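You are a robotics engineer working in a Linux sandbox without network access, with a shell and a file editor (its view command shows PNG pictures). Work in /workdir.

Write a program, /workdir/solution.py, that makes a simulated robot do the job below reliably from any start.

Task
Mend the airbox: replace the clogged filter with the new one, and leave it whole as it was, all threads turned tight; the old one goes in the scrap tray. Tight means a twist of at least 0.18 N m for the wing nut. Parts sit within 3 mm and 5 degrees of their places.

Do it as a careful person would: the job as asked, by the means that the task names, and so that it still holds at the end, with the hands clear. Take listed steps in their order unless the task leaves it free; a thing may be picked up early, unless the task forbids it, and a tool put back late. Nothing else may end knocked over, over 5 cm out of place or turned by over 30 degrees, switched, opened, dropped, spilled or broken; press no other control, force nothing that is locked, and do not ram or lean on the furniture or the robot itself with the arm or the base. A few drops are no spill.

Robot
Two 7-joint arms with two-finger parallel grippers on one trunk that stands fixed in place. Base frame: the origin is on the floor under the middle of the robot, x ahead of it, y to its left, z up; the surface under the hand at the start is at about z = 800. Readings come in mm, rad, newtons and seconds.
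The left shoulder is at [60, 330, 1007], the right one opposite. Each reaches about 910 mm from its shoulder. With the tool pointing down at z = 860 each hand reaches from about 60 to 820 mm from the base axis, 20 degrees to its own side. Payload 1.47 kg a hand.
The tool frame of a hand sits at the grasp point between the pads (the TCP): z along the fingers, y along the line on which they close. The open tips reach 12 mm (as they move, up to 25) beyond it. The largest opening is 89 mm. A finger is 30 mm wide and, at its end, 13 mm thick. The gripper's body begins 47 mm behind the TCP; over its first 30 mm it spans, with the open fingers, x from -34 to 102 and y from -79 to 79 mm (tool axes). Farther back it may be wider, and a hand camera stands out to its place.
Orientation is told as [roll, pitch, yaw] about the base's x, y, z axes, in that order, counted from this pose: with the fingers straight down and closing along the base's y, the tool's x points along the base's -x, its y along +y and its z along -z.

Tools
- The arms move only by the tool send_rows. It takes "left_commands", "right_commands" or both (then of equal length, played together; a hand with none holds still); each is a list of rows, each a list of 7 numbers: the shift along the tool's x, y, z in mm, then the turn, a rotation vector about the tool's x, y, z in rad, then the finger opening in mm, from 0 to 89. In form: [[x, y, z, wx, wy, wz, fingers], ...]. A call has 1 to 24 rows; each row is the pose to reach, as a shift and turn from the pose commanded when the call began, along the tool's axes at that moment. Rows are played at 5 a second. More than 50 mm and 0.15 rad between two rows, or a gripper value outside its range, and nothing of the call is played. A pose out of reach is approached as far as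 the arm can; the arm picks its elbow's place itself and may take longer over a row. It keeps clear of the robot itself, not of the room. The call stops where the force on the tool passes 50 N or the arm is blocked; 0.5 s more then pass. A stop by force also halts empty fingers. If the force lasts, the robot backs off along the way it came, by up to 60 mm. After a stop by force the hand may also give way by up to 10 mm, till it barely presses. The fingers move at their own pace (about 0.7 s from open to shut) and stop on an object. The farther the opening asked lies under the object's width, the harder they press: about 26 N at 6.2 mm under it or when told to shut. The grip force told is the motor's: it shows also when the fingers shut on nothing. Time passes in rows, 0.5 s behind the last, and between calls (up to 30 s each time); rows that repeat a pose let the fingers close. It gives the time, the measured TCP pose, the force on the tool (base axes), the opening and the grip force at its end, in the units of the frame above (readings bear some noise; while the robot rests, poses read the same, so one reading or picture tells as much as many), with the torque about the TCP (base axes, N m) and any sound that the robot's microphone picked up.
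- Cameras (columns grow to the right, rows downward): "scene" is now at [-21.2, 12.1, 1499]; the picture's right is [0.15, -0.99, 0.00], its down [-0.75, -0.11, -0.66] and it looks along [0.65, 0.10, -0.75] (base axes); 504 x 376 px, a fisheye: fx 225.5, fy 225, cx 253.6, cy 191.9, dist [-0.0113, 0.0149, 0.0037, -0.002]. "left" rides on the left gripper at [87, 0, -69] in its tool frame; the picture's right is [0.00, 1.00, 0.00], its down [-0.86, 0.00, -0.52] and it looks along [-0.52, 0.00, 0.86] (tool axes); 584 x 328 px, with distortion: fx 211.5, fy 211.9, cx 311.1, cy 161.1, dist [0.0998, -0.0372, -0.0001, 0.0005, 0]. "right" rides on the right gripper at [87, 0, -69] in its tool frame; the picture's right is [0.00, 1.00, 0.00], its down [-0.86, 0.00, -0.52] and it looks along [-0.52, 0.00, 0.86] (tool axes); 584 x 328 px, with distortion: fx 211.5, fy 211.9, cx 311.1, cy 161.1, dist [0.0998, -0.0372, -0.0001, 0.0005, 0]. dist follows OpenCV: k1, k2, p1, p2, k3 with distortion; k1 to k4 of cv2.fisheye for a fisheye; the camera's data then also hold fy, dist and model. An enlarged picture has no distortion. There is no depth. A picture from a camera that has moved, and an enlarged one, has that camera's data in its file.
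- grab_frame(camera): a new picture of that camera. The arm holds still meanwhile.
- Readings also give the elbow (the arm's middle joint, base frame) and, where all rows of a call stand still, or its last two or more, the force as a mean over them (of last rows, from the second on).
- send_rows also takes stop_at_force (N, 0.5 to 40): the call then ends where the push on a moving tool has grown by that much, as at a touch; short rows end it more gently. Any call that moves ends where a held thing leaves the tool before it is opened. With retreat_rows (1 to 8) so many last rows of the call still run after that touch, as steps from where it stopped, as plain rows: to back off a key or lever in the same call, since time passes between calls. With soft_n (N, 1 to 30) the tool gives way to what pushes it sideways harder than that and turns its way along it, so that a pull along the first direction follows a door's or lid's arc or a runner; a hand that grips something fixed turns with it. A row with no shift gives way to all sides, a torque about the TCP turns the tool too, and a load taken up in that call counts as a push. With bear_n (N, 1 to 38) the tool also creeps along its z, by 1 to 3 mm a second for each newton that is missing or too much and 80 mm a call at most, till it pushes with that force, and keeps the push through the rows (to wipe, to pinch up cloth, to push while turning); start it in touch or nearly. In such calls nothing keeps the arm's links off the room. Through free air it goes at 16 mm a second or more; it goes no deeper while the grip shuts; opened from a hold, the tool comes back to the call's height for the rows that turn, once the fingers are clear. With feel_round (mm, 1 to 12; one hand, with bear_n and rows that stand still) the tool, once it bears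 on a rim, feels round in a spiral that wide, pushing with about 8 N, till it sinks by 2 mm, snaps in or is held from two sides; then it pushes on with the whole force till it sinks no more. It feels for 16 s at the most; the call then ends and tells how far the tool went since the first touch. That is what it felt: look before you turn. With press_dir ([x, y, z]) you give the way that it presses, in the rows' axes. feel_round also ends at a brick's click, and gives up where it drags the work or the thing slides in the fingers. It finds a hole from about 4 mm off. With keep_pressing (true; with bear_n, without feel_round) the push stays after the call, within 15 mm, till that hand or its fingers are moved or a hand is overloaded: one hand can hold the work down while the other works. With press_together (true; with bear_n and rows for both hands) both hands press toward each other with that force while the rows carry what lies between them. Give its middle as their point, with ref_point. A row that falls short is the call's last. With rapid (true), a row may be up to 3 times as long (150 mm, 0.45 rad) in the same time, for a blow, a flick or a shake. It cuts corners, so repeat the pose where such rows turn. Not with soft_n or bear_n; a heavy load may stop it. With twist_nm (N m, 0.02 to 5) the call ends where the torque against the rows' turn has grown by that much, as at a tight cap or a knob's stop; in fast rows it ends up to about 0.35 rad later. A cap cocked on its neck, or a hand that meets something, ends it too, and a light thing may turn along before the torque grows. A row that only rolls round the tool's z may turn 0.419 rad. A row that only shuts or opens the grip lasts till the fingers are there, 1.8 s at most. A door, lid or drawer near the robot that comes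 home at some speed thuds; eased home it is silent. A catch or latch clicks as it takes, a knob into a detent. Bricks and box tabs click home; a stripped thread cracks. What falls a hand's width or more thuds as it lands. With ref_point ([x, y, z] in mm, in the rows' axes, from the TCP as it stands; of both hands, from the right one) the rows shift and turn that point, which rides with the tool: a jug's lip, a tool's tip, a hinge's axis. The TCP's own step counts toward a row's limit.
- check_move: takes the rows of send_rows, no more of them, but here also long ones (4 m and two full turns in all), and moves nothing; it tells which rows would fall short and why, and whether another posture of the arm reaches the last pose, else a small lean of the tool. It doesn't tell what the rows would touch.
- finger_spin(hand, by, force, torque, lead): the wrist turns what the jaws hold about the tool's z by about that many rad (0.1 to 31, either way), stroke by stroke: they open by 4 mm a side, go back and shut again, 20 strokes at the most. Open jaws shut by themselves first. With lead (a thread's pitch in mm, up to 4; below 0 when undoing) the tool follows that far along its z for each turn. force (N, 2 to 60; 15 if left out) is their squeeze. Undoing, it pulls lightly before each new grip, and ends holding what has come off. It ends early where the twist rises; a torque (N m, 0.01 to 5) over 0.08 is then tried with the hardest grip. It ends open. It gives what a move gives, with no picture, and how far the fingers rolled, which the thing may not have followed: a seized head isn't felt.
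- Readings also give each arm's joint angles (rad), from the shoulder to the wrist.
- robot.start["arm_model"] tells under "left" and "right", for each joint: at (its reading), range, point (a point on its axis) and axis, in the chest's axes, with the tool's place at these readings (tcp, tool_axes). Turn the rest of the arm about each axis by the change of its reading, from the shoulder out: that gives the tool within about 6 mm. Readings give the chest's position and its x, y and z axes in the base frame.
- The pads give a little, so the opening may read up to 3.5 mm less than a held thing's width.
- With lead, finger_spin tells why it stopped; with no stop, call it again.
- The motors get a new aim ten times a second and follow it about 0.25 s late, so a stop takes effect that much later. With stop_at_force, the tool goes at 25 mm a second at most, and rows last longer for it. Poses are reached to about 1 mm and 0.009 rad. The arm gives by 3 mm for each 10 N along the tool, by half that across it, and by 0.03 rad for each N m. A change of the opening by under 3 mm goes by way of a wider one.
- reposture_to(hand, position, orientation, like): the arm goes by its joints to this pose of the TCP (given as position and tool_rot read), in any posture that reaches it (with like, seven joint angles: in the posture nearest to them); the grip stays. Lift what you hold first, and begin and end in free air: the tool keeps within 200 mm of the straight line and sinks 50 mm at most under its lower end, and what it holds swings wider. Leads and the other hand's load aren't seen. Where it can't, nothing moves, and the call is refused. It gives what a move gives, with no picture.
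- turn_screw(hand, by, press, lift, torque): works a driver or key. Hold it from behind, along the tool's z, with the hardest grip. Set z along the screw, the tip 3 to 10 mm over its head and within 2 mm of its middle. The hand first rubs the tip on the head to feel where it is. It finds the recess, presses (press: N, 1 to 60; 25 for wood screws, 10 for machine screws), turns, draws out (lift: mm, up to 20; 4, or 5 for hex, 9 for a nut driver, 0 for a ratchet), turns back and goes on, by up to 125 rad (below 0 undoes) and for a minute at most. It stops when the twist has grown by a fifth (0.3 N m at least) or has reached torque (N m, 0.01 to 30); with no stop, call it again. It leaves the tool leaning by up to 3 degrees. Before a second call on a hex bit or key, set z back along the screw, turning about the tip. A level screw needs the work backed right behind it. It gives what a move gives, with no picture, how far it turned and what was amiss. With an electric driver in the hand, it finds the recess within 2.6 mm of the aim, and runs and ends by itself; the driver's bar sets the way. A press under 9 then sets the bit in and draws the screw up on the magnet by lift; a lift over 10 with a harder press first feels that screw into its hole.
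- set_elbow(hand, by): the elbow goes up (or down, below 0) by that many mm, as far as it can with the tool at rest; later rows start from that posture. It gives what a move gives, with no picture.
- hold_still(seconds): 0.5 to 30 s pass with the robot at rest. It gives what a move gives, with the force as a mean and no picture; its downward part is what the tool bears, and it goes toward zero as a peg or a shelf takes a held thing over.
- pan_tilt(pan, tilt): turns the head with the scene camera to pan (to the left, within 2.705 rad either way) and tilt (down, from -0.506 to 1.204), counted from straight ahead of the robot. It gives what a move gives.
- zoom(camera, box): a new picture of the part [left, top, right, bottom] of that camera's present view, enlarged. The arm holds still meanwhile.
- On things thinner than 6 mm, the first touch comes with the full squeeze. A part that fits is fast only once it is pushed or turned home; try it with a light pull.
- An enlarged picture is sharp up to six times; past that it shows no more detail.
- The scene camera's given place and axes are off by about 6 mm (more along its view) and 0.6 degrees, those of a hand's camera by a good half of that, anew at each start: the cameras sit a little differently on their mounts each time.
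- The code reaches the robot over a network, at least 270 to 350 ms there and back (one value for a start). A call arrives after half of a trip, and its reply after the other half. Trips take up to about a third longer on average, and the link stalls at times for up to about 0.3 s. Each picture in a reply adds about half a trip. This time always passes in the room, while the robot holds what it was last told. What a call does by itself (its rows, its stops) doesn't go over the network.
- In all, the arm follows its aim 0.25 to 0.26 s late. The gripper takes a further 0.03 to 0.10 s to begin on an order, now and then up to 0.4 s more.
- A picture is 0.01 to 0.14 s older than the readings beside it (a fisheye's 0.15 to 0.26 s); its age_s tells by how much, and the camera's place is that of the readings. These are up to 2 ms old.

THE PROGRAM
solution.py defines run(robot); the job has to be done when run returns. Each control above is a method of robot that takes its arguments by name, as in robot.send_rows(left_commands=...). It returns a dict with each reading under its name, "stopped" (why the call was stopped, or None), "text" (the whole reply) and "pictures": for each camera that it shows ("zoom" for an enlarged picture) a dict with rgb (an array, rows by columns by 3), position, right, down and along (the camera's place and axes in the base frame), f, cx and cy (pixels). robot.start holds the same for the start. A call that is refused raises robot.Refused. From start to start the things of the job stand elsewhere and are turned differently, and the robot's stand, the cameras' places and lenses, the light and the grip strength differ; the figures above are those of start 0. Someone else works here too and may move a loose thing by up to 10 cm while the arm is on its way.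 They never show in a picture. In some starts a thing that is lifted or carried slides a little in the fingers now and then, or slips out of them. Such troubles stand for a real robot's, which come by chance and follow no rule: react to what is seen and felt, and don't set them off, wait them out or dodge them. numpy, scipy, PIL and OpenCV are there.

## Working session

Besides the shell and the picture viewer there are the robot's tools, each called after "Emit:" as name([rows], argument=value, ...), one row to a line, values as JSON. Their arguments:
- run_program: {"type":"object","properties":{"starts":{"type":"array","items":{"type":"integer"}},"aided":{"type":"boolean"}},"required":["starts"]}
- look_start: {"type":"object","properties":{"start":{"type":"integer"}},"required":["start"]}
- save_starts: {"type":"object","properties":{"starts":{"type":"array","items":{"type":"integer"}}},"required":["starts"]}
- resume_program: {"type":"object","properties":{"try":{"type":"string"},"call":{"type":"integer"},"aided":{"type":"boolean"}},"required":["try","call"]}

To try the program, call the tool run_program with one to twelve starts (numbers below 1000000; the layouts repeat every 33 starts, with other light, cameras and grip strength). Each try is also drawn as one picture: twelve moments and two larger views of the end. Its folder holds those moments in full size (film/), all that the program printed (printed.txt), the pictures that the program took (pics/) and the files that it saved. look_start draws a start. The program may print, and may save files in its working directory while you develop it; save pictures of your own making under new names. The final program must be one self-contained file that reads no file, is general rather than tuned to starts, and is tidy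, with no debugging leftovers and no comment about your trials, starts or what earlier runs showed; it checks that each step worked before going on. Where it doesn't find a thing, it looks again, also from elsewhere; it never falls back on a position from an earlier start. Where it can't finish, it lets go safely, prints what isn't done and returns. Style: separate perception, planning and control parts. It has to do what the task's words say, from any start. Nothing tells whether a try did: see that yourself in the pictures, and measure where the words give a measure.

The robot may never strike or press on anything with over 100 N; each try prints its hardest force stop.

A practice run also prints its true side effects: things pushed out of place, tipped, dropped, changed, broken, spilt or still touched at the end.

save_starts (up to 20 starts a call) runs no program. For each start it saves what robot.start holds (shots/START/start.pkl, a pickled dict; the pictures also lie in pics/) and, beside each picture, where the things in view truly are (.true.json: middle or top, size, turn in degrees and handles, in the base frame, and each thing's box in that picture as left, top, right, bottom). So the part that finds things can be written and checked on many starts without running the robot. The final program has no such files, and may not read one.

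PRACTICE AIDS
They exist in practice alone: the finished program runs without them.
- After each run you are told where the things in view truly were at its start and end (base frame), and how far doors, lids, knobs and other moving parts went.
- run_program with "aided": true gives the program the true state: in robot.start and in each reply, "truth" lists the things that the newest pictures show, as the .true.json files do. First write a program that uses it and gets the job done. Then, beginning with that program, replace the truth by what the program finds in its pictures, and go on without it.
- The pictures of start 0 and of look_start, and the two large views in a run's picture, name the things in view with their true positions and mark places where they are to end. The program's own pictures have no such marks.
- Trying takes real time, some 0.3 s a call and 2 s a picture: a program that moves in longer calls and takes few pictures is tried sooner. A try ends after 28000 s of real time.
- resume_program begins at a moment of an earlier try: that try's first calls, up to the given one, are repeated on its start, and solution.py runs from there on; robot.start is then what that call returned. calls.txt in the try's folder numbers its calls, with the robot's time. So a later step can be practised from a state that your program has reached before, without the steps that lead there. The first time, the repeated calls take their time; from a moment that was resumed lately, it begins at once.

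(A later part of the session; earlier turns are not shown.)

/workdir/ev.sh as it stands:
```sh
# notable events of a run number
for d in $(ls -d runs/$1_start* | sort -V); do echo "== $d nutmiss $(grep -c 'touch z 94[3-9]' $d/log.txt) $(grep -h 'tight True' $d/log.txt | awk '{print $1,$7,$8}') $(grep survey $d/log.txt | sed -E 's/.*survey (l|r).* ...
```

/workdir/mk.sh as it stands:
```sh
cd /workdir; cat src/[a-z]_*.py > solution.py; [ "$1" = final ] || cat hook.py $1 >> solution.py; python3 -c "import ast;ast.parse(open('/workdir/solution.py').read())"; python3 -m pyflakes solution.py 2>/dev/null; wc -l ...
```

```bash
cd /workdir; cat src/c_percept.py; cat ed.py
```

```text
# ================================================================ perception

def ramp(value, zero, one):
    return np.clip((value - zero) / (one - zero), 0, 1)


def sample(image, pixels):
    """The nearest pixel's value; the image's border stands for all that lies outside it."""
    columns = np.clip(pixels[..., 0] + 0.5, 0, image.shape[1] - 1).astype(int)
    rows = np.clip(pixels[..., 1] + 0.5, 0, image.shape[0] - 1).astype(int)
    return image[rows, columns]


def framed(image):
    image[[0, -1]] = image[:, [0, -1]] = 0
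    return image


class View:
    """A picture with its camera. `hiding` lists (part, pose) of what stands in the way."""

    def __init__(self, picture, frame=None, hiding=()):
        self.picture, self.hiding = picture, list(hiding)
        self.frame = self.given_frame(picture) if frame is None else frame
        self.size = np.array(picture["rgb"].shape[1::-1])
        self.focal = np.array([picture["f"], picture.get("fy", picture["f"])])
        self.centre = np.array([picture["cx"], picture["cy"]])
        self._edges, self._colours = {}, {}

    @staticmethod
    def given_frame(picture):
        axes = np.column_stack([picture[name] for name in ("right", "down", "along")])
        return pose(picture["position"], Rotation.from_matrix(axes).as_matrix())

    @property
    def eye(self):
        return self.frame[:3, 3]

    def project(self, points):
        local = carry(inverse(self.frame), points)
        off_axis = np.linalg.norm(local[..., :2], axis=-1, keepdims=True) + 1e-9
        angle = np.arctan2(off_axis, local[..., 2:])
        model, k = self.picture.get("model"), self.picture.get("dist")
        if model == "fisheye":
            radius = angle * np.polyval([*k[::-1], 1], np.minimum(angle, 1.5) ** 2)
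        else:
            radius = np.tan(np.minimum(angle, 1.5))
            if model is not None:
                radius = radius * np.polyval([k[4], k[1], k[0], 1], np.minimum(radius, 1.6) ** 2)
        return local[..., :2] / off_axis * radius * self.focal + self.centre

    def contains(self, pixels, margin=2):
        return np.all((pixels >= margin) & (pixels <= self.size - 1 - margin), -1)

    def pixels_per_mm(self, point):
        steps = self.project(point + np.eye(3)) - self.project(point)
        return np.sqrt(np.prod(np.linalg.svd(steps, compute_uv=False)))

    def edge_field(self, blur=0.0):
        """Edges as complex numbers: the angle is twice that of the gradient, the size is 0 to 1."""
        blur = round(blur * 2) / 2
        if blur not in self._edges:
            if blur:
                sharp = self.edge_field()
                parts = cv2.GaussianBlur(np.dstack([sharp.real, sharp.imag]), (0, 0), blur)
                field = (parts[..., 0] + 1j * parts[..., 1]) * np.hypot(1, blur / 1.5)
                field /= np.maximum(abs(field), 1)
            else:
                image = cv2.GaussianBlur(np.sqrt(self.picture["rgb"].astype(np.float32) + 8), (0, 0), 0.8)
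                gradient = cv2.Scharr(image, -1, 1, 0) / 32 + 1j * cv2.Scharr(image, -1, 0, 1) / 32
                energy = np.mean(abs(gradient) ** 2, -1)
                field = np.mean(gradient ** 2, -1) / (energy + 4 * np.median(energy) + 0.01)
            self._edges[blur] = framed(field.astype(np.complex64))
        return self._edges[blur]

    def colour(self, name):
        """How well each pixel fits a colour's name, from -1 to 1."""
        if not self._colours:
            image = cv2.GaussianBlur(self.picture["rgb"].astype(np.float32) / 255, (0, 0), 0.7)
            hue, strength, value = np.moveaxis(cv2.cvtColor(image, cv2.COLOR_RGB2HSV), -1, 0)
            hue = wrap(hue, 360)
            fits = {"red": ramp(hue, -20, -8) * ramp(hue, 30, 22) * ramp(strength, 0.25, 0.45),
                    "yellow": ramp(hue, 26, 34) * ramp(hue, 70, 55) * ramp(strength, 0.25, 0.45),
                    "grey": ramp(strength, 0.35, 0.18), "pale": ramp(strength, 0.35, 0.18) * ramp(value, 0.2, 0.4)}
            self._colours = {key: framed(2 * fit - 1) for key, fit in fits.items()}
        return self._colours[name]


SIGHT_STEPS = np.concatenate([np.arange(1.5, 20, 1.2), np.arange(20, 50, 2.5), np.arange(50, 150, 5.0)])


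def in_sight(view, points, things):
    """Which points no thing, given as (part, pose), hides from the camera."""
    rays = points[:, None] + unit(view.eye - points)[:, None] * SIGHT_STEPS[:, None]
    hidden = np.zeros(len(points), bool)
    for part, frame in things:
        hidden[~hidden] = part.holds(carry(inverse(frame), rays[~hidden])).any(1)
    return ~hidden


def visible_edges(view, part, frame, others=(), most=None):
    """Points and directions of the part's edges that face the camera, and which of them nothing hides."""
    points, directions = part.edges(carry(inverse(frame), view.eye))
    every = 1 + len(points) // (2 * most) if most else 1
    points, directions = carry(frame, points[::every]), directions[::every] @ frame[:3, :3].T
    facing = in_sight(view, points, [(part, frame)])
    points, directions = points[facing], directions[facing]
    return points, directions, in_sight(view, points, [*others, *view.hiding])


def edge_normals(view, points, directions):
    along = view.project(points + directions) - view.project(points)
    return unit(along[:, ::-1] * [1, -1])


def doubled(normals):
    """Times an edge field's value, this gives how well that edge lies across the normal."""
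    return ((normals[..., 0] - 1j * normals[..., 1]) ** 2).astype(np.complex64)


def match(view, part, frame, others=(), shifts=np.zeros((1, 3)), blur=0.0, most=None):
    """How well edges and colours fit the part at a pose, and at shifts from it; each up to 1.

    What is hidden doesn't count, as long as a third of the part shows.
    """
    def mean(image, points, seen, factor=1.0):
        pixels = view.project(points[seen] + shifts[:, None])
        shown = np.maximum(view.contains(pixels).sum(1), len(points) / 3 + 1)
        return (sample(image, pixels) * factor).real.sum(1) / shown

    points, directions, seen = visible_edges(view, part, frame, others, most)
    edges = mean(view.edge_field(blur), points, seen, doubled(edge_normals(view, points[seen], directions[seen])))
    colours = []
    for name, skin in part.skins():
        skin = carry(frame, skin[::1 + len(skin) // (most or 400)])
        skin = skin[in_sight(view, skin, [(part, frame)])]
        colours.append(mean(view.colour(name), skin, in_sight(view, skin, [*others, *view.hiding])))
    return edges, np.mean(colours, 0) if colours else np.ones(len(shifts))


def likeness(view, part, frame, others=(), **options):
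    edges, colours = match(view, part, frame, others, **options)
    return np.maximum(edges, 0) * ramp(colours, -0.6, 0.6)


def refine(views, part, frame, slack, others=(), reach=3.0):
    """Moves a pose till the part's edges lie on those of the pictures.

    slack tells how far the pose may be off: along x, y, z (mm) and about them (rad).
    reach (mm) is how far from an expected edge a real one is sought at first.
    """
    slack = np.maximum(np.asarray(slack, float), 1e-6)
    pivot = carry(frame, part.height / 2 * UP)
    change = np.zeros(6)

    def moved():
        return pose(pivot + change[:3], turn(change[3:])) @ shifted(frame, -pivot)

    for width in np.geomspace(reach, 0.25, 6):
        before = moved()
        outlines = [visible_edges(view, part, before, others) for view in views]
        for _ in range(5):
            since = moved() @ inverse(before)
            normal_matrix, right_side = np.diag(slack ** -2.0), -change / slack ** 2
            for view, (points, directions, seen) in zip(views, outlines):
                points, directions = carry(since, points[seen]), directions[seen] @ since[:3, :3].T
                pixels, normals = view.project(points), edge_normals(view, points, directions)
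                miss, weight = nearest_edges(view, pixels, normals, max(width * view.pixels_per_mm(pivot), 1.0))
                slope = np.stack([np.sum((view.project(points + axis) - pixels) * normals, 1) for axis in np.eye(3)], 1)
                slope = np.hstack([slope, np.cross(points - pivot - change[:3], slope)])
                normal_matrix += slope.T @ (slope * weight[:, None])
                right_side += slope.T @ (weight * miss)
            change += np.linalg.solve(normal_matrix, right_side)
    return moved()


def nearest_edges(view, pixels, normals, spread):
    """How far along each normal the picture has an edge, in pixels, and the weight that this deserves."""
    offsets = np.linspace(-2.5, 2.5, 2 * int(2.5 * spread) + 5) * spread
    probes = pixels[:, None] + normals[:, None] * offsets[:, None]
    field = map_coordinates(view.edge_field(), [probes[..., 1], probes[..., 0]], order=1)
    support = np.maximum((field * doubled(normals)[:, None]).real, 0) ** 2 * np.exp(-0.5 * (offsets / spread) ** 2)
    weight = support.max(1, initial=0) * view.contains(pixels, spread) / (5 * spread) ** 2
    return support @ offsets / (support.sum(1) + 1e-6), weight


@dataclass
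class Sighting:
    frame: np.ndarray
    score: float


def has_colour(view, part, centre, reach):
    """Whether the part's colours show near a place, as much as a part there would give."""
    steps = np.arange(-reach, reach + 1, 4.0)
    pixels = view.project(centre + np.stack(np.meshgrid(steps, steps, [0, part.height]), -1))
    return all(np.sum(sample(view.colour(name), pixels) > 0) * 16 > 0.15 * part.radius ** 2 for name, _ in part.skins())


def search(view, part, rest, reach, others=(), count=3):
    """The likeliest places of a part that rests as in the pose `rest`, within `reach` of that pose."""
    scale = view.pixels_per_mm(rest[:3, 3])
    step = max(part.radius / 9, min(1.2 / scale, 6.0))
    period = 2 * np.pi if tilt_of(rest) % np.pi > 0.1 else part.period
    yaws = np.linspace(0, period, 1 + int(period * part.radius / (1.6 * step)), endpoint=False)
    tiles = int(np.ceil(7 * reach / np.linalg.norm(view.eye - rest[:3, 3])))
    half = reach / tiles
    steps = np.linspace(-half, half, 2 * int(half / step) + 3)
    shifts = np.stack(np.meshgrid(steps, steps, [0]), -1).reshape(-1, 3)
    found = []
    for x, y in itertools.product(np.linspace(half - reach, reach - half, tiles), repeat=2):
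        centre = rest[:3, 3] + (x, y, 0)
        if not has_colour(view, part, centre, half + part.radius):
            continue
        for yaw in yaws:
            frame = pose(centre, turn(yaw * UP) @ rest[:3, :3])
            scores = likeness(view, part, frame, shifts=shifts, blur=0.5 * step * view.pixels_per_mm(centre), most=150)
            found.append(Sighting(shifted(frame, shifts[scores.argmax()]), scores.max()))
    best = []
    for sighting in sorted(found, key=lambda sighting: -sighting.score):
        if len(best) < count and all(apart(sighting.frame, other.frame) > part.radius / 2 for other in best):
            best.append(sighting)
    for sighting in best:
        sighting.frame = refine([view], part, sighting.frame, (9, 9, 3, 0, 0, 0.2 * bool(period)), others, step)
        sighting.score = likeness(view, part, sighting.frame, others)[0]
    return sorted(best, key=lambda sighting: -sighting.score)


def agreed(sightings, tolerance=45.0):
    """Of sightings from several cameras, the one that the others back best; its score is their sum."""
    backed = [Sighting(one.frame, one.score + sum(other.score for other in sightings
                                                  if apart(one.frame, other.frame) < tolerance))
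              for one in sightings]
    return max(backed, key=lambda sighting: sighting.score, default=None)


def search_in_hand(view, part, held):
    """The pose of a held part in the tool's frame. It may have slid along the pads, or swung between them."""
    pad = np.array([0, 0, 18.0])
    shifts = np.stack(np.meshgrid(np.arange(-12, 12.1), [0], np.arange(-6, 24.1)), -1).reshape(-1, 3)
    blur = 0.5 * view.pixels_per_mm(pad)
    spins = np.arange(-0.3, 0.31, 0.15) if part.period else [0]
    starts = []
    for swing, spin in itertools.product(np.arange(-0.5, 0.51, 0.1), spins):
        frame = pose(pad, turn((0, swing, 0))) @ shifted(held, -pad) @ upright((0, 0, 0), spin)
        scores = likeness(view, part, frame, shifts=shifts, blur=blur, most=150)
        starts.append(Sighting(shifted(frame, shifts[scores.argmax()]), scores.max()))
    slack = np.array([0.8, 0.5, 0.8, 0.01, 0.1, 0.2 * bool(part.period)])
    frames = [(held, 0.0), (refine([view], part, held, slack, reach=1.5), 0.05)]
    frames += [(refine([view], part, start.frame, slack * (2, 1, 4, 1, 1.5, 1), reach=1.5), 0.13)
               for start in sorted(starts, key=lambda start: -start.score)[:3]]
    return max((Sighting(frame, likeness(view, part, frame)[0] - doubt) for frame, doubt in frames),
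               key=lambda one: one.score)


def bench_edges(views, centre):
    """Long straight edges in the bench's plane, as (outward direction, distance from the centre).

    The bench ends somewhere, so the clearest line always counts.
    """
    angles, distances = np.radians(np.arange(0, 360, 1.5)), np.arange(85, 400, 3.0)
    outward, along = heading(angles), heading(angles + np.pi / 2)[:, None, None]
    points = centre + outward[:, None, None] * distances[:, None, None] + along * np.arange(-195, 200, 10.0)[:, None]
    support = shown = 0
    for view in views:
        pixels = view.project(points)
        normals = unit((view.project(points + along) - pixels)[..., ::-1] * [1, -1])
        response = (sample(view.edge_field(1.0), pixels) * doubled(normals)).real.sum(-1)
        support = support + maximum_filter(response, (1, 3))
        shown = shown + view.contains(pixels).sum(-1)
    strength = support / (shown + points.shape[2])
    peaks = (strength > 0.7 * strength.max()) & (strength == maximum_filter(strength, (13, 7), mode=("wrap", "nearest")))
    return [(outward[row], distances[column]) for row, column in zip(*np.nonzero(peaks))]


def clutter(views, point, radius):
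    """How busy the bench looks round a point, from 0 to 1, in the view that shows it calmest."""
    disc = point + (np.linspace(0.2, 1, 5)[:, None, None] * radius * heading(np.arange(0, 6.2, 0.3))).reshape(-1, 3)
    levels = [abs(sample(view.edge_field(1.0), view.project(disc))).mean()
              for view in views if view.contains(view.project(disc)).all()]
    return min(levels, default=1.0)


def calibrate(mount, tools, seen, box, bench):
    """The camera's true mount and the airbox's true pose.

    tools are the tool's poses from which the airbox was seen, and seen its poses in the camera's frame.
    """
    def unpack(values):
        return mount @ pose(values[:3], turn(values[3:6])), upright(box[:3, 3] + values[6:9], yaw_of(box) + values[9])

    def misses(values):
        camera, airbox = unpack(values)
        terms = [values[:3] / 4, values[3:6] / 0.007, [(airbox[2, 3] - bench) / 0.4]]
        for tool, relative in zip(tools, seen):
            estimate = tool @ camera @ relative
            terms.append((carry(estimate, 95 * UP) - carry(airbox, 95 * UP)) / 0.7)
            terms.append(turn_between(airbox, estimate) / 0.007)
        return np.concatenate(terms)

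    rough = least_squares(misses, np.zeros(10), x_scale="jac", loss="soft_l1")
    fit = least_squares(misses, rough.x, x_scale="jac", loss="cauchy", f_scale=2.5)
    return unpack(fit.x)


def sub(f,a,b):
    s=open(f).read(); assert s.count(a)==1,(f,s.count(a),a); open(f,'w').write(s.replace(a,b))
def between(f,a,b,new):
    s=open(f).read(); assert s.count(a)==1,(f,s.count(a),a); i=s.index(a); j=s.index(b,i) if b else len(s); open(f,'w').write(s[:i]+new+s[j:])
G,S,P,L,C=['src/'+n for n in('a_geom.py','b_shapes.py','c_percept.py','d_plan.py','e_control.py')]
```

```bash
cd /workdir; bash mk.sh; cp -r src src_v2a; nproc; free -g; ls runs | tail -5
```

```text
1651 solution.py
2
               total        used        free      shared  buff/cache   available
Mem:               3           0           3           0           0           3
Swap:              0           0           0
021_start4
021_start5
021_start6
022_start0
023_start0
```

Emit:
run_program(starts=[0,4,5,7,12,22,25,27,28,30,9,17], aided=true)

```text
start 0: the program ran to its end; ended at 600 s after 327 calls; force stops 0; side effects: none; picture: runs/024_start0/film.png
truly, at the start (base frame, mm): new filter middle [788.0, 101.0, 829.0], turned -101.0 degrees; grey airbox cover middle [651.0, 127.0, 870.0], turned -135.0 degrees; wing nut middle [651.0, 127.0, 917.0], turned -135.0 degrees; scrap tray top [528.0, -10.0, 804.0], turned -137.0 degrees; scrap tray middle [528.0, -10.0, 815.0], turned -137.0 degrees
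truly, at the end (base frame, mm): new filter middle [651.0, 128.0, 859.0], turned -98.0 degrees; grey airbox cover middle [650.0, 127.0, 869.0], turned -134.0 degrees; wing nut middle [651.0, 127.0, 917.0], turned 101.0 degrees; clogged filter middle [527.0, -11.0, 833.0], turned -135.0 degrees; scrap tray top [528.0, -10.0, 804.0], turned -137.0 degrees; scrap tray middle [528.0, -10.0, 815.0], turned -137.0 degrees
truly, parts that move: gear selector star turns from 0 (shut) to 216 (open) degrees: 0 at the start, 0 to 0 on the way, 0 at the end; crankshaft turns from 0 (shut) to 360 (open) degrees: 0 at the start, 0 to 0 on the way, 0 at the end; main shaft turns from 0 (shut) to 360 (open) degrees: 0 at the start, 0 to 0 on the way, 0 at the end; right carton flap turns from 0 (shut) to 190 (open) degrees: -0 at the start, -0 to -0 on the way, -0 at the end
The airbox is mended.

start 4: the program ran to its end; ended at 433 s after 209 calls; force stops 0; side effects: none; picture: runs/024_start4/film.png
truly, at the start (base frame, mm): new filter middle [622.0, 446.0, 829.0], turned -112.0 degrees; grey airbox cover middle [520.0, 350.0, 870.0], turned -90.0 degrees; wing nut middle [520.0, 350.0, 917.0], turned -90.0 degrees; scrap tray top [614.0, 165.0, 804.0], turned -111.0 degrees
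truly, at the end (base frame, mm): new filter middle [622.0, 446.0, 829.0], turned -112.0 degrees; grey airbox cover middle [538.0, 350.0, 886.0], turned -90.0 degrees; wing nut middle [628.0, 311.0, 809.0], turned -2.0 degrees; clogged filter middle [519.0, 350.0, 859.0], turned -91.0 degrees; scrap tray top [614.0, 165.0, 804.0], turned -111.0 degrees; scrap tray middle [614.0, 165.0, 815.0], turned -111.0 degrees
truly, parts that move: gear selector star turns from 0 (shut) to 216 (open) degrees: 0 at the start, 0 to 0 on the way, 0 at the end; crankshaft turns from 0 (shut) to 360 (open) degrees: 0 at the start, 0 to 0 on the way, 0 at the end; right carton flap turns from 0 (shut) to 190 (open) degrees: -0 at the start, -0 to -0 on the way, -0 at the end; main shaft turns from 0 (shut) to 360 (open) degrees: 0 at the start, 0 to 0 on the way, 0 at the end
Stopped: can't find the cover. Not done: take off the cover; put the clogged filter in the scrap tray; put in the new filter; put the cover back; put the wing nut back and turn it tight; check that the clogged filter is in the tray.

start 5: the program ran to its end; ended at 399 s after 224 calls; force stops 0; side effects: none; picture: runs/024_start5/film.png
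truly, at the start (base frame, mm): new filter middle [386.0, 476.0, 829.0], turned 58.0 degrees; grey airbox cover middle [370.0, 350.0, 870.0], turned -90.0 degrees; wing nut middle [370.0, 350.0, 917.0], turned -90.0 degrees; scrap tray top [431.0, 198.0, 804.0], turned -75.0 degrees; scrap tray middle [431.0, 198.0, 815.0], turned -75.0 degrees
truly, at the end (base frame, mm): new filter middle [370.0, 350.0, 859.0], turned 58.0 degrees; grey airbox cover middle [370.0, 350.0, 870.0], turned -89.0 degrees; wing nut middle [447.0, 296.0, 809.0], turned 147.0 degrees; clogged filter middle [432.0, 197.0, 833.0], turned -87.0 degrees; scrap tray top [431.0, 198.0, 804.0], turned -75.0 degrees; scrap tray middle [431.0, 198.0, 815.0], turned -75.0 degrees
truly, parts that move: gear selector star turns from 0 (shut) to 216 (open) degrees: 0 at the start, 0 to 0 on the way, 0 at the end; crankshaft turns from 0 (shut) to 360 (open) degrees: 0 at the start, 0 to 0 on the way, 0 at the end; main shaft turns from 0 (shut) to 360 (open) degrees: 0 at the start, 0 to 0 on the way, 0 at the end; right carton flap turns from 0 (shut) to 190 (open) degrees: -0 at the start, -0 to -0 on the way, -0 at the end
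Stopped: no way to take the wing nut and put it where it belongs. Not done: put the wing nut back and turn it tight; check that the clogged filter is in the tray.

start 7: the program ran to its end; ended at 634 s after 323 calls; force stops 0; side effects: none; picture: runs/024_start7/film.png
truly, at the start (base frame, mm): new filter middle [583.0, 507.0, 829.0], turned 106.0 degrees; grey airbox cover middle [470.0, 450.0, 870.0], turned -90.0 degrees; wing nut middle [470.0, 450.0, 917.0], turned -90.0 degrees; scrap tray top [451.0, 257.0, 804.0], turned -110.0 degrees; scrap tray middle [451.0, 257.0, 815.0], turned -110.0 degrees
truly, at the end (base frame, mm): new filter middle [469.0, 449.0, 859.0], turned 106.0 degrees; grey airbox cover middle [470.0, 450.0, 869.0], turned -89.0 degrees; wing nut middle [470.0, 450.0, 917.0], turned 112.0 degrees; clogged filter middle [450.0, 254.0, 833.0], turned -90.0 degrees; scrap tray top [451.0, 257.0, 804.0], turned -110.0 degrees; scrap tray middle [451.0, 257.0, 815.0], turned -110.0 degrees
truly, parts that move: gear selector star turns from 0 (shut) to 216 (open) degrees: 0 at the start, 0 to 0 on the way, 0 at the end; crankshaft turns from 0 (shut) to 360 (open) degrees: 0 at the start, 0 to 0 on the way, 0 at the end; main shaft turns from 0 (shut) to 360 (open) degrees: 0 at the start, 0 to 0 on the way, 0 at the end
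Stopped: no way to take the clogged filter and put it where it belongs. Not done: check that the clogged filter is in the tray.

start 12: the program ran to its end; ended at 595 s after 306 calls; force stops 0; side effects: none; picture: runs/024_start12/film.png
truly, at the start (base frame, mm): new filter middle [572.0, 433.0, 829.0], turned 90.0 degrees; grey airbox cover middle [370.0, 350.0, 870.0], turned -90.0 degrees; wing nut middle [370.0, 350.0, 917.0], turned -90.0 degrees; scrap tray top [388.0, 156.0, 804.0], turned -112.0 degrees; scrap tray middle [388.0, 156.0, 815.0], turned -112.0 degrees; bolt dish middle [620.0, 555.0, 821.0], turned -90.0 degrees; cover bolt middle [745.0, 357.0, 938.0], turned -90.0 degrees; cover bolt middle [740.0, 220.0, 938.0], turned -90.0 degrees; spanner middle [680.0, 40.0, 804.0], turned 2.0 degrees; spanner middle [680.0, 85.0, 803.0], turned 2.0 degrees; gear selector star middle [762.0, 260.0, 913.0], turned to 0.0 degrees (shut 0.0, open 216.0)
truly, at the end (base frame, mm): new filter middle [370.0, 350.0, 859.0], turned 91.0 degrees; grey airbox cover middle [370.0, 349.0, 869.0], turned -89.0 degrees; wing nut middle [370.0, 350.0, 917.0], turned -92.0 degrees; clogged filter middle [388.0, 155.0, 833.0], turned -90.0 degrees; scrap tray top [388.0, 156.0, 804.0], turned -112.0 degrees; scrap tray middle [388.0, 156.0, 815.0], turned -112.0 degrees
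truly, parts that move: gear selector star turns from 0 (shut) to 216 (open) degrees: 0 at the start, 0 to 0 on the way, 0 at the end; crankshaft turns from 0 (shut) to 360 (open) degrees: 0 at the start, 0 to 0 on the way, 0 at the end; main shaft turns from 0 (shut) to 360 (open) degrees: 0 at the start, 0 to 0 on the way, 0 at the end; right carton flap turns from 0 (shut) to 190 (open) degrees: -0 at the start, -0 to -0 on the way, -0 at the end
The airbox is mended.

start 22: the program ran to its end; ended at 558 s after 295 calls; force stops 0; side effects: none; picture: runs/024_start22/film.png
truly, at the start (base frame, mm): new filter middle [706.0, 59.0, 829.0], turned 8.0 degrees; grey airbox cover middle [651.0, -85.0, 870.0], turned -135.0 degrees; wing nut middle [651.0, -85.0, 917.0], turned -135.0 degrees; scrap tray top [544.0, -276.0, 804.0], turned -113.0 degrees
truly, at the end (base frame, mm): new filter middle [650.0, -85.0, 859.0], turned -3.0 degrees; grey airbox cover middle [650.0, -85.0, 869.0], turned -134.0 degrees; wing nut middle [651.0, -85.0, 917.0], turned 98.0 degrees; clogged filter middle [544.0, -276.0, 833.0], turned -135.0 degrees; scrap tray top [544.0, -276.0, 804.0], turned -113.0 degrees; scrap tray middle [544.0, -276.0, 815.0], turned -113.0 degrees; cover bolt middle [820.0, -438.0, 938.0], turned -135.0 degrees
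truly, parts that move: gear selector star turns from 0 (shut) to 216 (open) degrees: 0 at the start, 0 to 0 on the way, 0 at the end; main shaft turns from 0 (shut) to 360 (open) degrees: 0 at the start, 0 to 0 on the way, 0 at the end; right carton flap turns from 0 (shut) to 190 (open) degrees: -0 at the start, -0 to -0 on the way, -0 at the end
The airbox is mended.

start 25: the program ran to its end; ended at 433 s after 216 calls; force stops 0; side effects: af cover on the floor; picture: runs/024_start25/film.png
truly, at the start (base frame, mm): new filter middle [731.0, 86.0, 829.0], turned 33.0 degrees; grey airbox cover middle [615.0, 21.0, 870.0], turned -135.0 degrees; wing nut middle [615.0, 21.0, 917.0], turned -135.0 degrees; scrap tray top [574.0, -175.0, 804.0], turned -158.0 degrees; scrap tray middle [574.0, -175.0, 815.0], turned -158.0 degrees
truly, at the end (base frame, mm): new filter middle [616.0, 21.0, 859.0], turned 34.0 degrees; grey airbox cover middle [342.0, 1028.0, 38.0], turned -70.0 degrees; wing nut middle [512.0, -66.0, 809.0], turned 138.0 degrees; clogged filter middle [577.0, -180.0, 833.0], turned -135.0 degrees; scrap tray top [574.0, -175.0, 804.0], turned -158.0 degrees; scrap tray middle [574.0, -175.0, 815.0], turned -158.0 degrees
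truly, parts that move: gear selector star turns from 0 (shut) to 216 (open) degrees: 0 at the start, 0 to 0 on the way, 0 at the end; crankshaft turns from 0 (shut) to 360 (open) degrees: 0 at the start, 0 to 0 on the way, 0 at the end; main shaft turns from 0 (shut) to 360 (open) degrees: 0 at the start, 0 to 0 on the way, 0 at the end; right carton flap turns from 0 (shut) to 190 (open) degrees: -0 at the start, -0 to -0 on the way, -0 at the end
Stopped: no way to take the cover and put it where it belongs. Not done: put the cover back; put the wing nut back and turn it tight; check that the clogged filter is in the tray.

start 27: the program ran to its end; ended at 572 s after 308 calls; force stops 0; side effects: none; picture: runs/024_start27/film.png
truly, at the start (base frame, mm): new filter middle [368.0, 519.0, 829.0], turned 6.0 degrees; grey airbox cover middle [370.0, 350.0, 870.0], turned -90.0 degrees; wing nut middle [370.0, 350.0, 917.0], turned -90.0 degrees; scrap tray top [381.0, 125.0, 804.0], turned -88.0 degrees; scrap tray middle [381.0, 125.0, 815.0], turned -88.0 degrees
truly, at the end (base frame, mm): new filter middle [370.0, 350.0, 859.0], turned 6.0 degrees; grey airbox cover middle [369.0, 350.0, 869.0], turned -90.0 degrees; wing nut middle [370.0, 350.0, 917.0], turned -84.0 degrees; clogged filter middle [383.0, 122.0, 833.0], turned -90.0 degrees; scrap tray top [381.0, 125.0, 804.0], turned -88.0 degrees; scrap tray middle [381.0, 125.0, 815.0], turned -88.0 degrees
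truly, parts that move: gear selector star turns from 0 (shut) to 216 (open) degrees: 0 at the start, 0 to 0 on the way, 0 at the end; crankshaft turns from 0 (shut) to 360 (open) degrees: 0 at the start, 0 to 0 on the way, 0 at the end; main shaft turns from 0 (shut) to 360 (open) degrees: 0 at the start, 0 to 0 on the way, 0 at the end; right carton flap turns from 0 (shut) to 190 (open) degrees: -0 at the start, -0 to -0 on the way, -0 at the end
The airbox is mended.

start 28: the program ran to its end; ended at 403 s after 190 calls; force stops 0; side effects: none; picture: runs/024_start28/film.png
truly, at the start (base frame, mm): new filter middle [810.0, 59.0, 829.0], turned -69.0 degrees; grey airbox cover middle [580.0, -85.0, 870.0], turned -135.0 degrees; wing nut middle [580.0, -85.0, 917.0], turned -135.0 degrees; scrap tray top [527.0, -301.0, 804.0], turned -145.0 degrees
truly, at the end (base frame, mm): new filter middle [810.0, 59.0, 829.0], turned -69.0 degrees; grey airbox cover middle [455.0, -158.0, 838.0], turned -135.0 degrees; wing nut middle [653.0, 41.0, 809.0], turned -26.0 degrees; clogged filter middle [580.0, -85.0, 859.0], turned -135.0 degrees; scrap tray top [527.0, -301.0, 804.0], turned -145.0 degrees; scrap tray middle [527.0, -301.0, 815.0], turned -145.0 degrees
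truly, parts that move: gear selector star turns from 0 (shut) to 216 (open) degrees: 0 at the start, 0 to 0 on the way, 0 at the end; right carton flap turns from 0 (shut) to 190 (open) degrees: -0 at the start, -0 to -0 on the way, -0 at the end; crankshaft turns from 0 (shut) to 360 (open) degrees: 0 at the start, 0 to 0 on the way, 0 at the end; main shaft turns from 0 (shut) to 360 (open) degrees: 0 at the start, 0 to 0 on the way, 0 at the end
Stopped: can't find the clogged filter. Not done: put the clogged filter in the scrap tray; put in the new filter; put the cover back; put the wing nut back and turn it tight; check that the clogged filter is in the tray.

start 30: the program ran to its end; ended at 593 s after 300 calls; force stops 0; side effects: none; picture: runs/024_start30/film.png
truly, at the start (base frame, mm): new filter middle [735.0, 71.0, 829.0], turned -134.0 degrees; grey airbox cover middle [615.0, 21.0, 870.0], turned -135.0 degrees; wing nut middle [615.0, 21.0, 917.0], turned -135.0 degrees; scrap tray top [580.0, -169.0, 804.0], turned -120.0 degrees
truly, at the end (base frame, mm): new filter middle [616.0, 21.0, 859.0], turned -133.0 degrees; grey airbox cover middle [615.0, 21.0, 869.0], turned -133.0 degrees; wing nut middle [615.0, 21.0, 917.0], turned -137.0 degrees; clogged filter middle [579.0, -170.0, 833.0], turned -135.0 degrees; scrap tray top [580.0, -169.0, 804.0], turned -120.0 degrees; scrap tray middle [580.0, -169.0, 815.0], turned -120.0 degrees
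truly, parts that move: gear selector star turns from 0 (shut) to 216 (open) degrees: 0 at the start, 0 to 0 on the way, 0 at the end; crankshaft turns from 0 (shut) to 360 (open) degrees: 0 at the start, 0 to 0 on the way, 0 at the end; main shaft turns from 0 (shut) to 360 (open) degrees: 0 at the start, 0 to 0 on the way, 0 at the end
The airbox is mended.

start 9: the program ran to its end; ended at 596 s after 315 calls; force stops 0; side effects: none; picture: runs/024_start9/film.png
truly, at the start (base frame, mm): new filter middle [734.0, 241.0, 829.0], turned 56.0 degrees; grey airbox cover middle [651.0, 127.0, 870.0], turned -135.0 degrees; wing nut middle [651.0, 127.0, 917.0], turned -135.0 degrees; scrap tray top [556.0, -42.0, 804.0], turned -100.0 degrees; scrap tray middle [556.0, -42.0, 815.0], turned -100.0 degrees
truly, at the end (base frame, mm): new filter middle [651.0, 127.0, 859.0], turned 57.0 degrees; grey airbox cover middle [650.0, 128.0, 869.0], turned -125.0 degrees; wing nut middle [651.0, 127.0, 917.0], turned 27.0 degrees; clogged filter middle [556.0, -44.0, 833.0], turned -135.0 degrees; scrap tray top [556.0, -42.0, 804.0], turned -100.0 degrees; scrap tray middle [556.0, -42.0, 815.0], turned -100.0 degrees
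truly, parts that move: gear selector star turns from 0 (shut) to 216 (open) degrees: 0 at the start, 0 to 0 on the way, 0 at the end; crankshaft turns from 0 (shut) to 360 (open) degrees: 0 at the start, 0 to 0 on the way, 0 at the end; main shaft turns from 0 (shut) to 360 (open) degrees: 0 at the start, 0 to 0 on the way, 0 at the end
The airbox is mended.

start 17: the program ran to its end; ended at 550 s after 288 calls; force stops 0; side effects: none; picture: runs/024_start17/film.png
truly, at the start (base frame, mm): new filter middle [731.0, 238.0, 829.0], turned -25.0 degrees; grey airbox cover middle [615.0, 92.0, 870.0], turned -135.0 degrees; wing nut middle [615.0, 92.0, 917.0], turned -135.0 degrees; scrap tray top [527.0, -82.0, 804.0], turned -108.0 degrees; scrap tray middle [527.0, -82.0, 815.0], turned -108.0 degrees
truly, at the end (base frame, mm): new filter middle [615.0, 91.0, 859.0], turned -24.0 degrees; grey airbox cover middle [615.0, 91.0, 869.0], turned -134.0 degrees; wing nut middle [615.0, 92.0, 917.0], turned 50.0 degrees; clogged filter middle [528.0, -81.0, 833.0], turned -135.0 degrees; scrap tray top [527.0, -82.0, 804.0], turned -108.0 degrees; scrap tray middle [527.0, -82.0, 815.0], turned -108.0 degrees
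truly, parts that move: gear selector star turns from 0 (shut) to 216 (open) degrees: 0 at the start, 0 to 0 on the way, 0 at the end; crankshaft turns from 0 (shut) to 360 (open) degrees: 0 at the start, 0 to 0 on the way, 0 at the end; main shaft turns from 0 (shut) to 360 (open) degrees: 0 at the start, 0 to 0 on the way, 0 at the end
The airbox is mended.
```

```bash
cd /workdir; bash ev.sh 024 "" 12
```

```text
== runs/024_start0 nutmiss 0 306 0.43] [ l n 9 res 1.0 edges [(135, 139)]
114 236.2 EXC put Stuck the wing nut doesn't come off
== runs/024_start4 nutmiss 0  l n 8 res 0.3 edges [(180, 136)]
132 267.9 ! send_rows stopped in row 9 (left hand): the held thing left the tool 
132 267.9 EXC put Astray the cover slipped out of the fingers
135 270.4 measure cover None 0.08 guess [520.2 349.9 831.0 y0 t0.0] TRUE[538 350 830 y-90 t37]@135
140 282.1 measure cover None 0.00 guess [502.9 519.7 842.1 y-2 t90.0] TRUE[538 350 830 y-90 t37]@140
143 287.7 measure cover None 0.02 guess [520.2 349.9 831.0 y0 t0.0] TRUE[538 350 830 y-90 t37]@143
145 287.7 measure cover None 0.19 guess [602.7 521.0 841.5 y-10 t90.0] TRUE[538 350 830 y-90 t37]@145
149 304.2 measure cover None 0.13 guess [520.2 349.9 831.0 y0 t0.0] TRUE[538 350 830 y-90 t37]@149
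151 304.2 measure cover None 0.28 guess [610.1 313.8 842.3 y-179 t90.0] TRUE[538 350 830 y-90 t37]@151
159 325.9 measure cover None 0.00 guess [523.8 345.6 842.3 y-74 t90.5] TRUE[538 350 830 y-90 t37]@159
159 325.9 EXC take Astray the cover isn't where it was
162 332.2 measure cover None 0.02 guess [520.2 349.9 831.0 y0 t0.0] TRUE[538 350 830 y-90 t37]@162
164 332.2 measure cover None 0.22 guess [529.8 338.8 800.0 y0 t0.0] TRUE[538 350 830 y-90 t37]@164
== runs/024_start5 nutmiss 0  l n 9 res 0.6 edges [(180, 136)]
114 234.4 ! send_rows stopped in row 11 (left hand): the held thing left the tool 
114 234.4 EXC put Astray the wing nut slipped out of the fingers
136 272.7 ! send_rows stopped in row 10 (left hand): the held thing left the tool 
136 272.7 EXC put Astray the cover slipped out of the fingers
154 296.3 ! send_rows stopped in row 9 (left hand): the held thing left the tool 
154 296.3 EXC put Astray the clogged filter slipped out of the fingers
222 394.1 EXC take OutOfReach no way to take the wing nut and put it where it belongs
222 394.1 EXC take OutOfReach no way to take the wing nut and put it where it belongs
== runs/024_start7 nutmiss 0 266 0.54] [-2.2 l n 7 res 0.4 edges [(180, 139)]
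282 536.9 measure clogged filter None 0.27 guess [447.8 255.2 800.6 y-0 t0.0] TRUE[450 254 804 y-90 t0]@282
286 549.1 measure clogged filter None 0.00 guess [520.8 264.2 828.3 y160 t90.4] TRUE[450 254 804 y-90 t0]@286
290 555.3 measure clogged filter None 0.29 guess [448.0 253.9 800.9 y-0 t0.0] TRUE[450 254 804 y-90 t0]@290
294 566.2 measure clogged filter None 0.01 guess [449.2 330.5 828.1 y-110 t90.2] TRUE[450 254 804 y-90 t0]@294
299 575.3 measure clogged filter None 0.27 guess [448.5 254.7 800.4 y-0 t0.0] TRUE[450 254 804 y-90 t0]@299
303 587.4 measure clogged filter None 0.00 guess [427.5 186.3 828.3 y70 t90.6] TRUE[450 254 804 y-90 t0]@303
307 592.8 measure clogged filter None 0.18 guess [498.7 366.3 827.8 y81 t90.0] TRUE[450 254 804 y-90 t0]@307
308 592.8 measure clogged filter None 0.13 guess [575.9 339.9 827.8 y22 t90.0] TRUE[450 254 804 y-90 t0]@307
311 604.4 measure clogged filter None 0.00 guess [470.6 450.2 830.0 y0 t0.0] TRUE[450 254 804 y-90 t0]@307
313 604.4 measure clogged filter None 0.25 guess [505.4 445.4 828.0 y-91 t90.0] TRUE[450 254 804 y-90 t0]@312
314 604.4 measure clogged filter None 0.15 guess [492.4 334.6 827.9 y-87 t90.0] TRUE[450 254 804 y-90 t0]@314
321 628.0 EXC take OutOfReach no way to take the clogged filter and put it where it belongs
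== runs/024_start9 nutmiss 2 294 -0.24 0.5 l n 9 res 0.8 edges [(135, 139)]
128 266.1 ! send_rows stopped in row 8 (left hand): the held thing left the tool 
128 266.1 EXC put Astray the cover slipped out of the fingers
== runs/024_start12 nutmiss 0 285 0.54] [ l n 9 res 0.3 edges [(180, 136), (180, 139)]
212 406.6 ! send_rows stopped in row 8 (left hand): the held thing left the tool 
212 406.6 EXC put Astray the wing nut slipped out of the fingers
215 409.0 measure wing nut None 0.03 guess [370.1 350.0 914.0 y0 t0.0] TRUE[440 452 800 y-5 t0]@215
== runs/024_start17 nutmiss 0 267 0.49] [ l n 9 res 0.5 edges [(135, 139)]
 93 201.9 JUMP wing nut [616.0, 92.0, 929.0] -> [615.0, 92.0, 923.0] tilt 0
112 234.4 ! send_rows stopped in row 9 (left hand): the held thing left the tool 
112 234.4 EXC put Astray the wing nut slipped out of the fingers
== runs/024_start22 nutmiss 0 274 -0.02 0.43] r n 9 res 0.6 edges [(135, 136)]
159 320.4 JUMP new filter [706.0, 59.0, 829.0] -> [747.0, 145.0, 829.0] tilt 0
161 321.6 measure new filter None 0.00 guess [707.1 58.9 799.9 y0 t0.0] TRUE[747 145 800 y-3 t0]@161
161 321.6 EXC take Astray the new filter isn't where it was
== runs/024_start25 nutmiss 0  l n 9 res 0.6 edges [(135, 139), (-135, 352), (-135, 355)]
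188 368.3 ! send_rows stopped in row 9 (left hand): the held thing left the tool ['heard: thud, thud']
188 368.3 EXC put Astray the cover slipped out of the fingers
189 369.3 JUMP grey airbox cover [458.0, 786.0, 77.0] -> [342.0, 1028.0, 38.0] tilt 0
191 370.6 measure cover None 0.00 guess [615.7 21.0 830.9 y0 t0.0] TRUE[342 1028 0 y-70 t0]@191
193 370.6 measure cover None 0.27 guess [733.6 168.5 842.0 y-48 t90.0] TRUE[342 1028 0 y-70 t0]@193
194 370.6 measure cover None 0.22 guess [715.7 151.7 842.1 y-38 t90.0] TRUE[342 1028 0 y-70 t0]@194
195 370.6 measure cover None 0.18 guess [699.2 214.3 842.1 y138 t90.0] TRUE[342 1028 0 y-70 t0]@195
198 386.6 measure cover None 0.00 guess [615.7 21.0 830.9 y0 t0.0] TRUE[342 1028 0 y-70 t0]@198
200 386.6 measure cover None 0.20 guess [740.1 63.0 841.7 y-45 t90.0] TRUE[342 1028 0 y-70 t0]@200
201 386.6 measure cover None 0.14 guess [767.0 2.9 841.9 y-56 t90.0] TRUE[342 1028 0 y-70 t0]@201
205 404.7 measure cover None 0.00 guess [615.7 21.0 830.9 y0 t0.0] TRUE[342 1028 0 y-70 t0]@205
207 404.7 measure cover None 0.17 guess [703.5 165.9 841.8 y-41 t90.0] TRUE[342 1028 0 y-70 t0]@207
== runs/024_start27 nutmiss 2 287 0.5 ] l n 9 res 0.5 edges [(180, 139)]
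163 326.9 JUMP new filter [368.0, 519.0, 829.0] -> [360.0, 455.0, 829.0] tilt 0
165 327.9 measure new filter None 0.00 guess [369.2 519.7 803.8 y-0 t0.0] TRUE[360 455 800 y6 t0]@165
165 327.9 EXC take Astray the new filter isn't where it was
== runs/024_start28 nutmiss 0  l n 9 res 0.5 edges [(135, 139)]
147 298.9 measure clogged filter None 0.03 guess [580.2 -84.9 830.0 y0 t0.0] TRUE[580 -85 830 y-135 t0]@147
147 298.9 EXC take Astray the clogged filter isn't where it was
150 302.6 measure clogged filter None 0.06 guess [580.2 -84.9 830.0 y0 t0.0] TRUE[580 -85 830 y-135 t0]@150
152 302.6 measure clogged filter None 0.16 guess [566.4 -65.7 827.7 y57 t90.0] TRUE[580 -85 830 y-135 t0]@152
155 318.1 measure clogged filter None 0.00 guess [580.2 -84.9 830.0 y0 t0.0] TRUE[580 -85 830 y-135 t0]@155
157 318.1 measure clogged filter None 0.24 guess [648.3 13.3 828.0 y-136 t90.0] TRUE[580 -85 830 y-135 t0]@157
161 335.4 measure clogged filter None 0.00 guess [580.2 -84.9 830.0 y0 t0.0] TRUE[580 -85 830 y-135 t0]@161
163 335.4 measure clogged filter None 0.24 guess [518.7 -117.0 827.9 y44 t90.0] TRUE[580 -85 830 y-135 t0]@163
176 376.0 measure clogged filter None 0.00 guess [554.8 -39.5 828.1 y134 t90.1] TRUE[580 -85 830 y-135 t0]@176
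180 381.1 measure clogged filter None 0.35 guess [480.1 -164.1 827.9 y41 t90.0] TRUE[580 -85 830 y-135 t0]@180
181 381.1 measure clogged filter None 0.25 guess [533.1 -119.4 828.0 y11 t90.0] TRUE[580 -85 830 y-135 t0]@181
185 388.5 measure clogged filter None 0.16 guess [493.5 -143.8 828.1 y3 t90.0] TRUE[580 -85 830 y-135 t0]@185
== runs/024_start30 nutmiss 2 279 -0.14 0.35] l n 9 res 0.7 edges [(135, 136)]
```

```bash
cd /workdir; sh() { sed -E 's/ q \[.*//; s/ +/ /g; s/; the commanded pose is now the measured one//' | cut -c1-200; }; echo S0; sed -n '/^10[0-9] /,/^13[0-9] /p' runs/024_start0/log.txt | sh | head -30; echo S4; grep -A14 "TOOK cover" runs/024_start4/log.txt | sh | head -8; echo S25; grep -B3 -A3 "TOOK cover" runs/024_start25/log.txt | sh; echo S5;  grep -E "TOOK|PUT|find|EXC" runs/024_start5/log.txt | sh; cat t8.py
```

```text
S0
101 216.8 measure wing nut [651.6 126.6 913.7 y62 t0.0] 0.56 guess [650.5 127.5 914.0 y0 t0.0] TRUE[651 127 914 y-118 t0]@101
105 223.5 measure wing nut [651.1 127.7 914.0 y62 t0.0] 0.57 guess [650.5 127.5 914.0 y62 t0.0] TRUE[651 127 914 y-118 t0]@105
109 228.5 measure wing nut [650.4 126.0 914.2 y61 t0.0] 0.66 guess [651.1 127.7 914.0 y62 t0.0] TRUE[651 127 914 y-118 t0]@109
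111 232.1 TOOK wing nut tilt 0 wind 1.4 stretch 0.89 open 14.9 F [-1.8 1. -0.1]
114 236.2 PUT wing nut [650.4 126.0 914.2 y61 t0.0] TRUE[651 127 914 y-124 t0]@114
114 236.2 EXC put Stuck the wing nut doesn't come off
117 240.4 measure wing nut [651.3 128.1 915.0 y57 t0.7] 0.55 guess [650.5 127.5 914.0 y0 t0.0] TRUE[651 127 914 y-124 t0]@117
120 243.6 measure wing nut [651.6 126.7 914.2 y57 t0.8] 0.57 guess [651.3 128.1 915.0 y57 t0.7] TRUE[651 127 914 y-124 t0]@120
120 243.6 find wing nut [651.6 126.7 914.2 y57 t0.0] TRUE[651 127 914 y-124 t0]@120
123 247.2 measure wing nut [650.9 127.6 915.2 y56 t0.1] 0.54 guess [650.5 127.5 914.2 y0 t0.0] TRUE[651 127 914 y-124 t0]@123
129 257.9 stroke 0.26 z 941.0 True open 14.8 F [ 0.1 -1.3 1.8] T -0.09 TRUE[651 127 914 y-122 t0]@129
131 260.5 free True
S4
130 263.6 TOOK cover tilt 0 wind 0.2 stretch 0.64 open 36.7 F [-0.3 -0.4 -0.1]
132 267.9 ! send_rows stopped in row 9 (left hand): the held thing left the tool 
132 267.9 EXC put Astray the cover slipped out of the fingers
135 270.4 measure cover None 0.08 guess [520.2 349.9 831.0 y0 t0.0] TRUE[538 350 830 y-90 t37]@135
137 270.4 measure cover [502.9 519.7 842.1 y-2 t90.0] 0.37 guess [502.8 520.0 842.2 y-0 t90.0] TRUE[538 350 830 y-90 t37]@137
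140 282.1 measure cover None 0.00 guess [502.9 519.7 842.1 y-2 t90.0] TRUE[538 350 830 y-90 t37]@140
143 287.7 measure cover None 0.02 guess [520.2 349.9 831.0 y0 t0.0] TRUE[538 350 830 y-90 t37]@143
145 287.7 measure cover None 0.19 guess [602.7 521.0 841.5 y-10 t90.0] TRUE[538 350 830 y-90 t37]@145
S25
117 252.2 measure wing nut [511.7 -66.6 800.0 y-41 t0.2] 0.71 guess [512.2 -65.8 799.9 y-41 t0.0] TRUE[512 -66 800 y138 t0]@117
121 258.0 measure cover [615.6 21.4 831.2 y-0 t0.0] 0.67 guess [615.7 21.0 830.9 y0 t0.0] TRUE[615 21 831 y-135 t0]@121
125 263.1 measure cover [615.8 21.1 831.2 y0 t0.0] 0.60 guess [615.6 21.4 831.2 y-0 t0.0] TRUE[615 21 831 y-135 t0]@125
126 265.8 TOOK cover tilt 0 wind 0.2 stretch 0.90 open 36.8 F [-0.1 0.1 0.5]
129 270.5 in_hand cover d [ 1.49 -0.06 5.04] rot [-0.04 0.66 0. ] [670.1 166.3 884.9 y0 t0.7] 0.66 open 36.5 TRUE[667 166 884 y-132 t0]@129
132 279.0 touch z 891.0 of 884.2 F [0.2 0.2 1.1] TRUE[669 166 800 y-132 t0]@132
134 281.9 PUT cover [668.7 166.7 799.9 y-0 t0.0] TRUE[668 167 800 y-132 t0]@134
--
178 352.4 measure new filter [616.2 20.9 830.6 y-0 t0.3] 0.80 guess [615.7 21.0 829.9 y-0 t0.0] TRUE[616 21 830 y34 t0]@178
182 357.8 measure cover [668.2 167.2 800.0 y-0 t0.0] 0.74 guess [667.9 166.6 799.9 y-0 t0.0] TRUE[668 167 800 y-132 t0]@182
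186 363.0 measure cover [669.0 167.7 800.1 y-0 t0.0] 0.68 guess [668.2 167.2 800.0 y-0 t0.0] TRUE[668 167 800 y-132 t0]@186
187 365.7 TOOK cover tilt 0 wind 0.0 stretch 0.88 open 36.4 F [ 0. 1. -0.6]
188 368.3 ! send_rows stopped in row 9 (left hand): the held thing left the tool ['heard: thud, thud']
188 368.3 EXC put Astray the cover slipped out of the fingers
189 369.3 JUMP grey airbox cover [458.0, 786.0, 77.0] -> [342.0, 1028.0, 38.0] tilt 0
S5
 45 90.5 find new filter [386.3 476.2 800.0 y-0 t0.0] TRUE[386 476 800 y58 t0]@45
 52 99.7 find scrap tray [431.9 197.2 800.0 y105 t0.0] TRUE[431 198 800 y-75 t0]@52
112 229.7 TOOK wing nut tilt 0 wind 1.5 stretch 0.46 open 14.6 F [-0.3 -0.3 0.4]
114 234.4 EXC put Astray the wing nut slipped out of the fingers
121 248.8 find wing nut [445.8 297.7 800.0 y147 t0.0] TRUE[447 296 800 y147 t0]@121
131 263.1 TOOK cover tilt 0 wind -0.8 stretch 0.44 open 36.5 F [1.7 1.1 1.5]
136 272.7 EXC put Astray the cover slipped out of the fingers
143 280.0 find cover [523.5 406.1 800.0 y0 t0.0] TRUE[526 407 800 y-89 t0]@143
152 292.3 TOOK clogged filter tilt 0 wind -0.1 stretch 0.41 open 55.8 F [-0.1 0.1 0. ]
154 296.3 EXC put Astray the clogged filter slipped out of the fingers
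160 302.0 find clogged filter [369.2 348.2 829.6 y0 t0.0] TRUE[370 350 830 y-87 t0]@160
169 314.0 TOOK clogged filter tilt 0 wind -0.1 stretch 0.41 open 55.2 F [-0.8 0.6 0.4]
179 333.4 PUT clogged filter [431.9 197.2 804.0 y0 t0.0] TRUE[432 197 804 y-87 t0]@179
190 348.1 TOOK new filter tilt 0 wind -0.2 stretch 0.46 open 55.6 F [-0.4 0.1 0.7]
199 362.9 PUT new filter [370.2 349.9 830.0 y-0 t0.0] TRUE[370 350 830 y58 t0]@199
210 376.7 TOOK cover tilt 0 wind -0.9 stretch 0.64 open 36.4 F [0.3 0.8 0. ]
220 393.1 PUT cover [370.2 349.9 831.0 y0 t0.0] TRUE[370 350 831 y-89 t0]@220
222 394.1 EXC take OutOfReach no way to take the wing nut and put it where it belongs
222 394.1 EXC take OutOfReach no way to take the wing nut and put it where it belongs
from dev import *
def lv(run,n):
    d=load(f'runs/{run}/v{n:03d}.pkl'); p=dict(d['picture']); p['rgb']=cv2.imdecode(p['rgb'],1)
    return View(p,d['frame'],[(fingers(d['opening']),d['tool'])]),d
if __name__=='__main__':
    ims=[]
    for n in (5,21,31,121):
        v,d=lv('020_start1',n)
        ims.append(cv2.resize(v.picture['rgb'][:,:,::-1],(700,394)))
    cv2.imwrite('v/a.png',np.vstack([np.hstack(ims[:2]),np.hstack(ims[2:])]))
```

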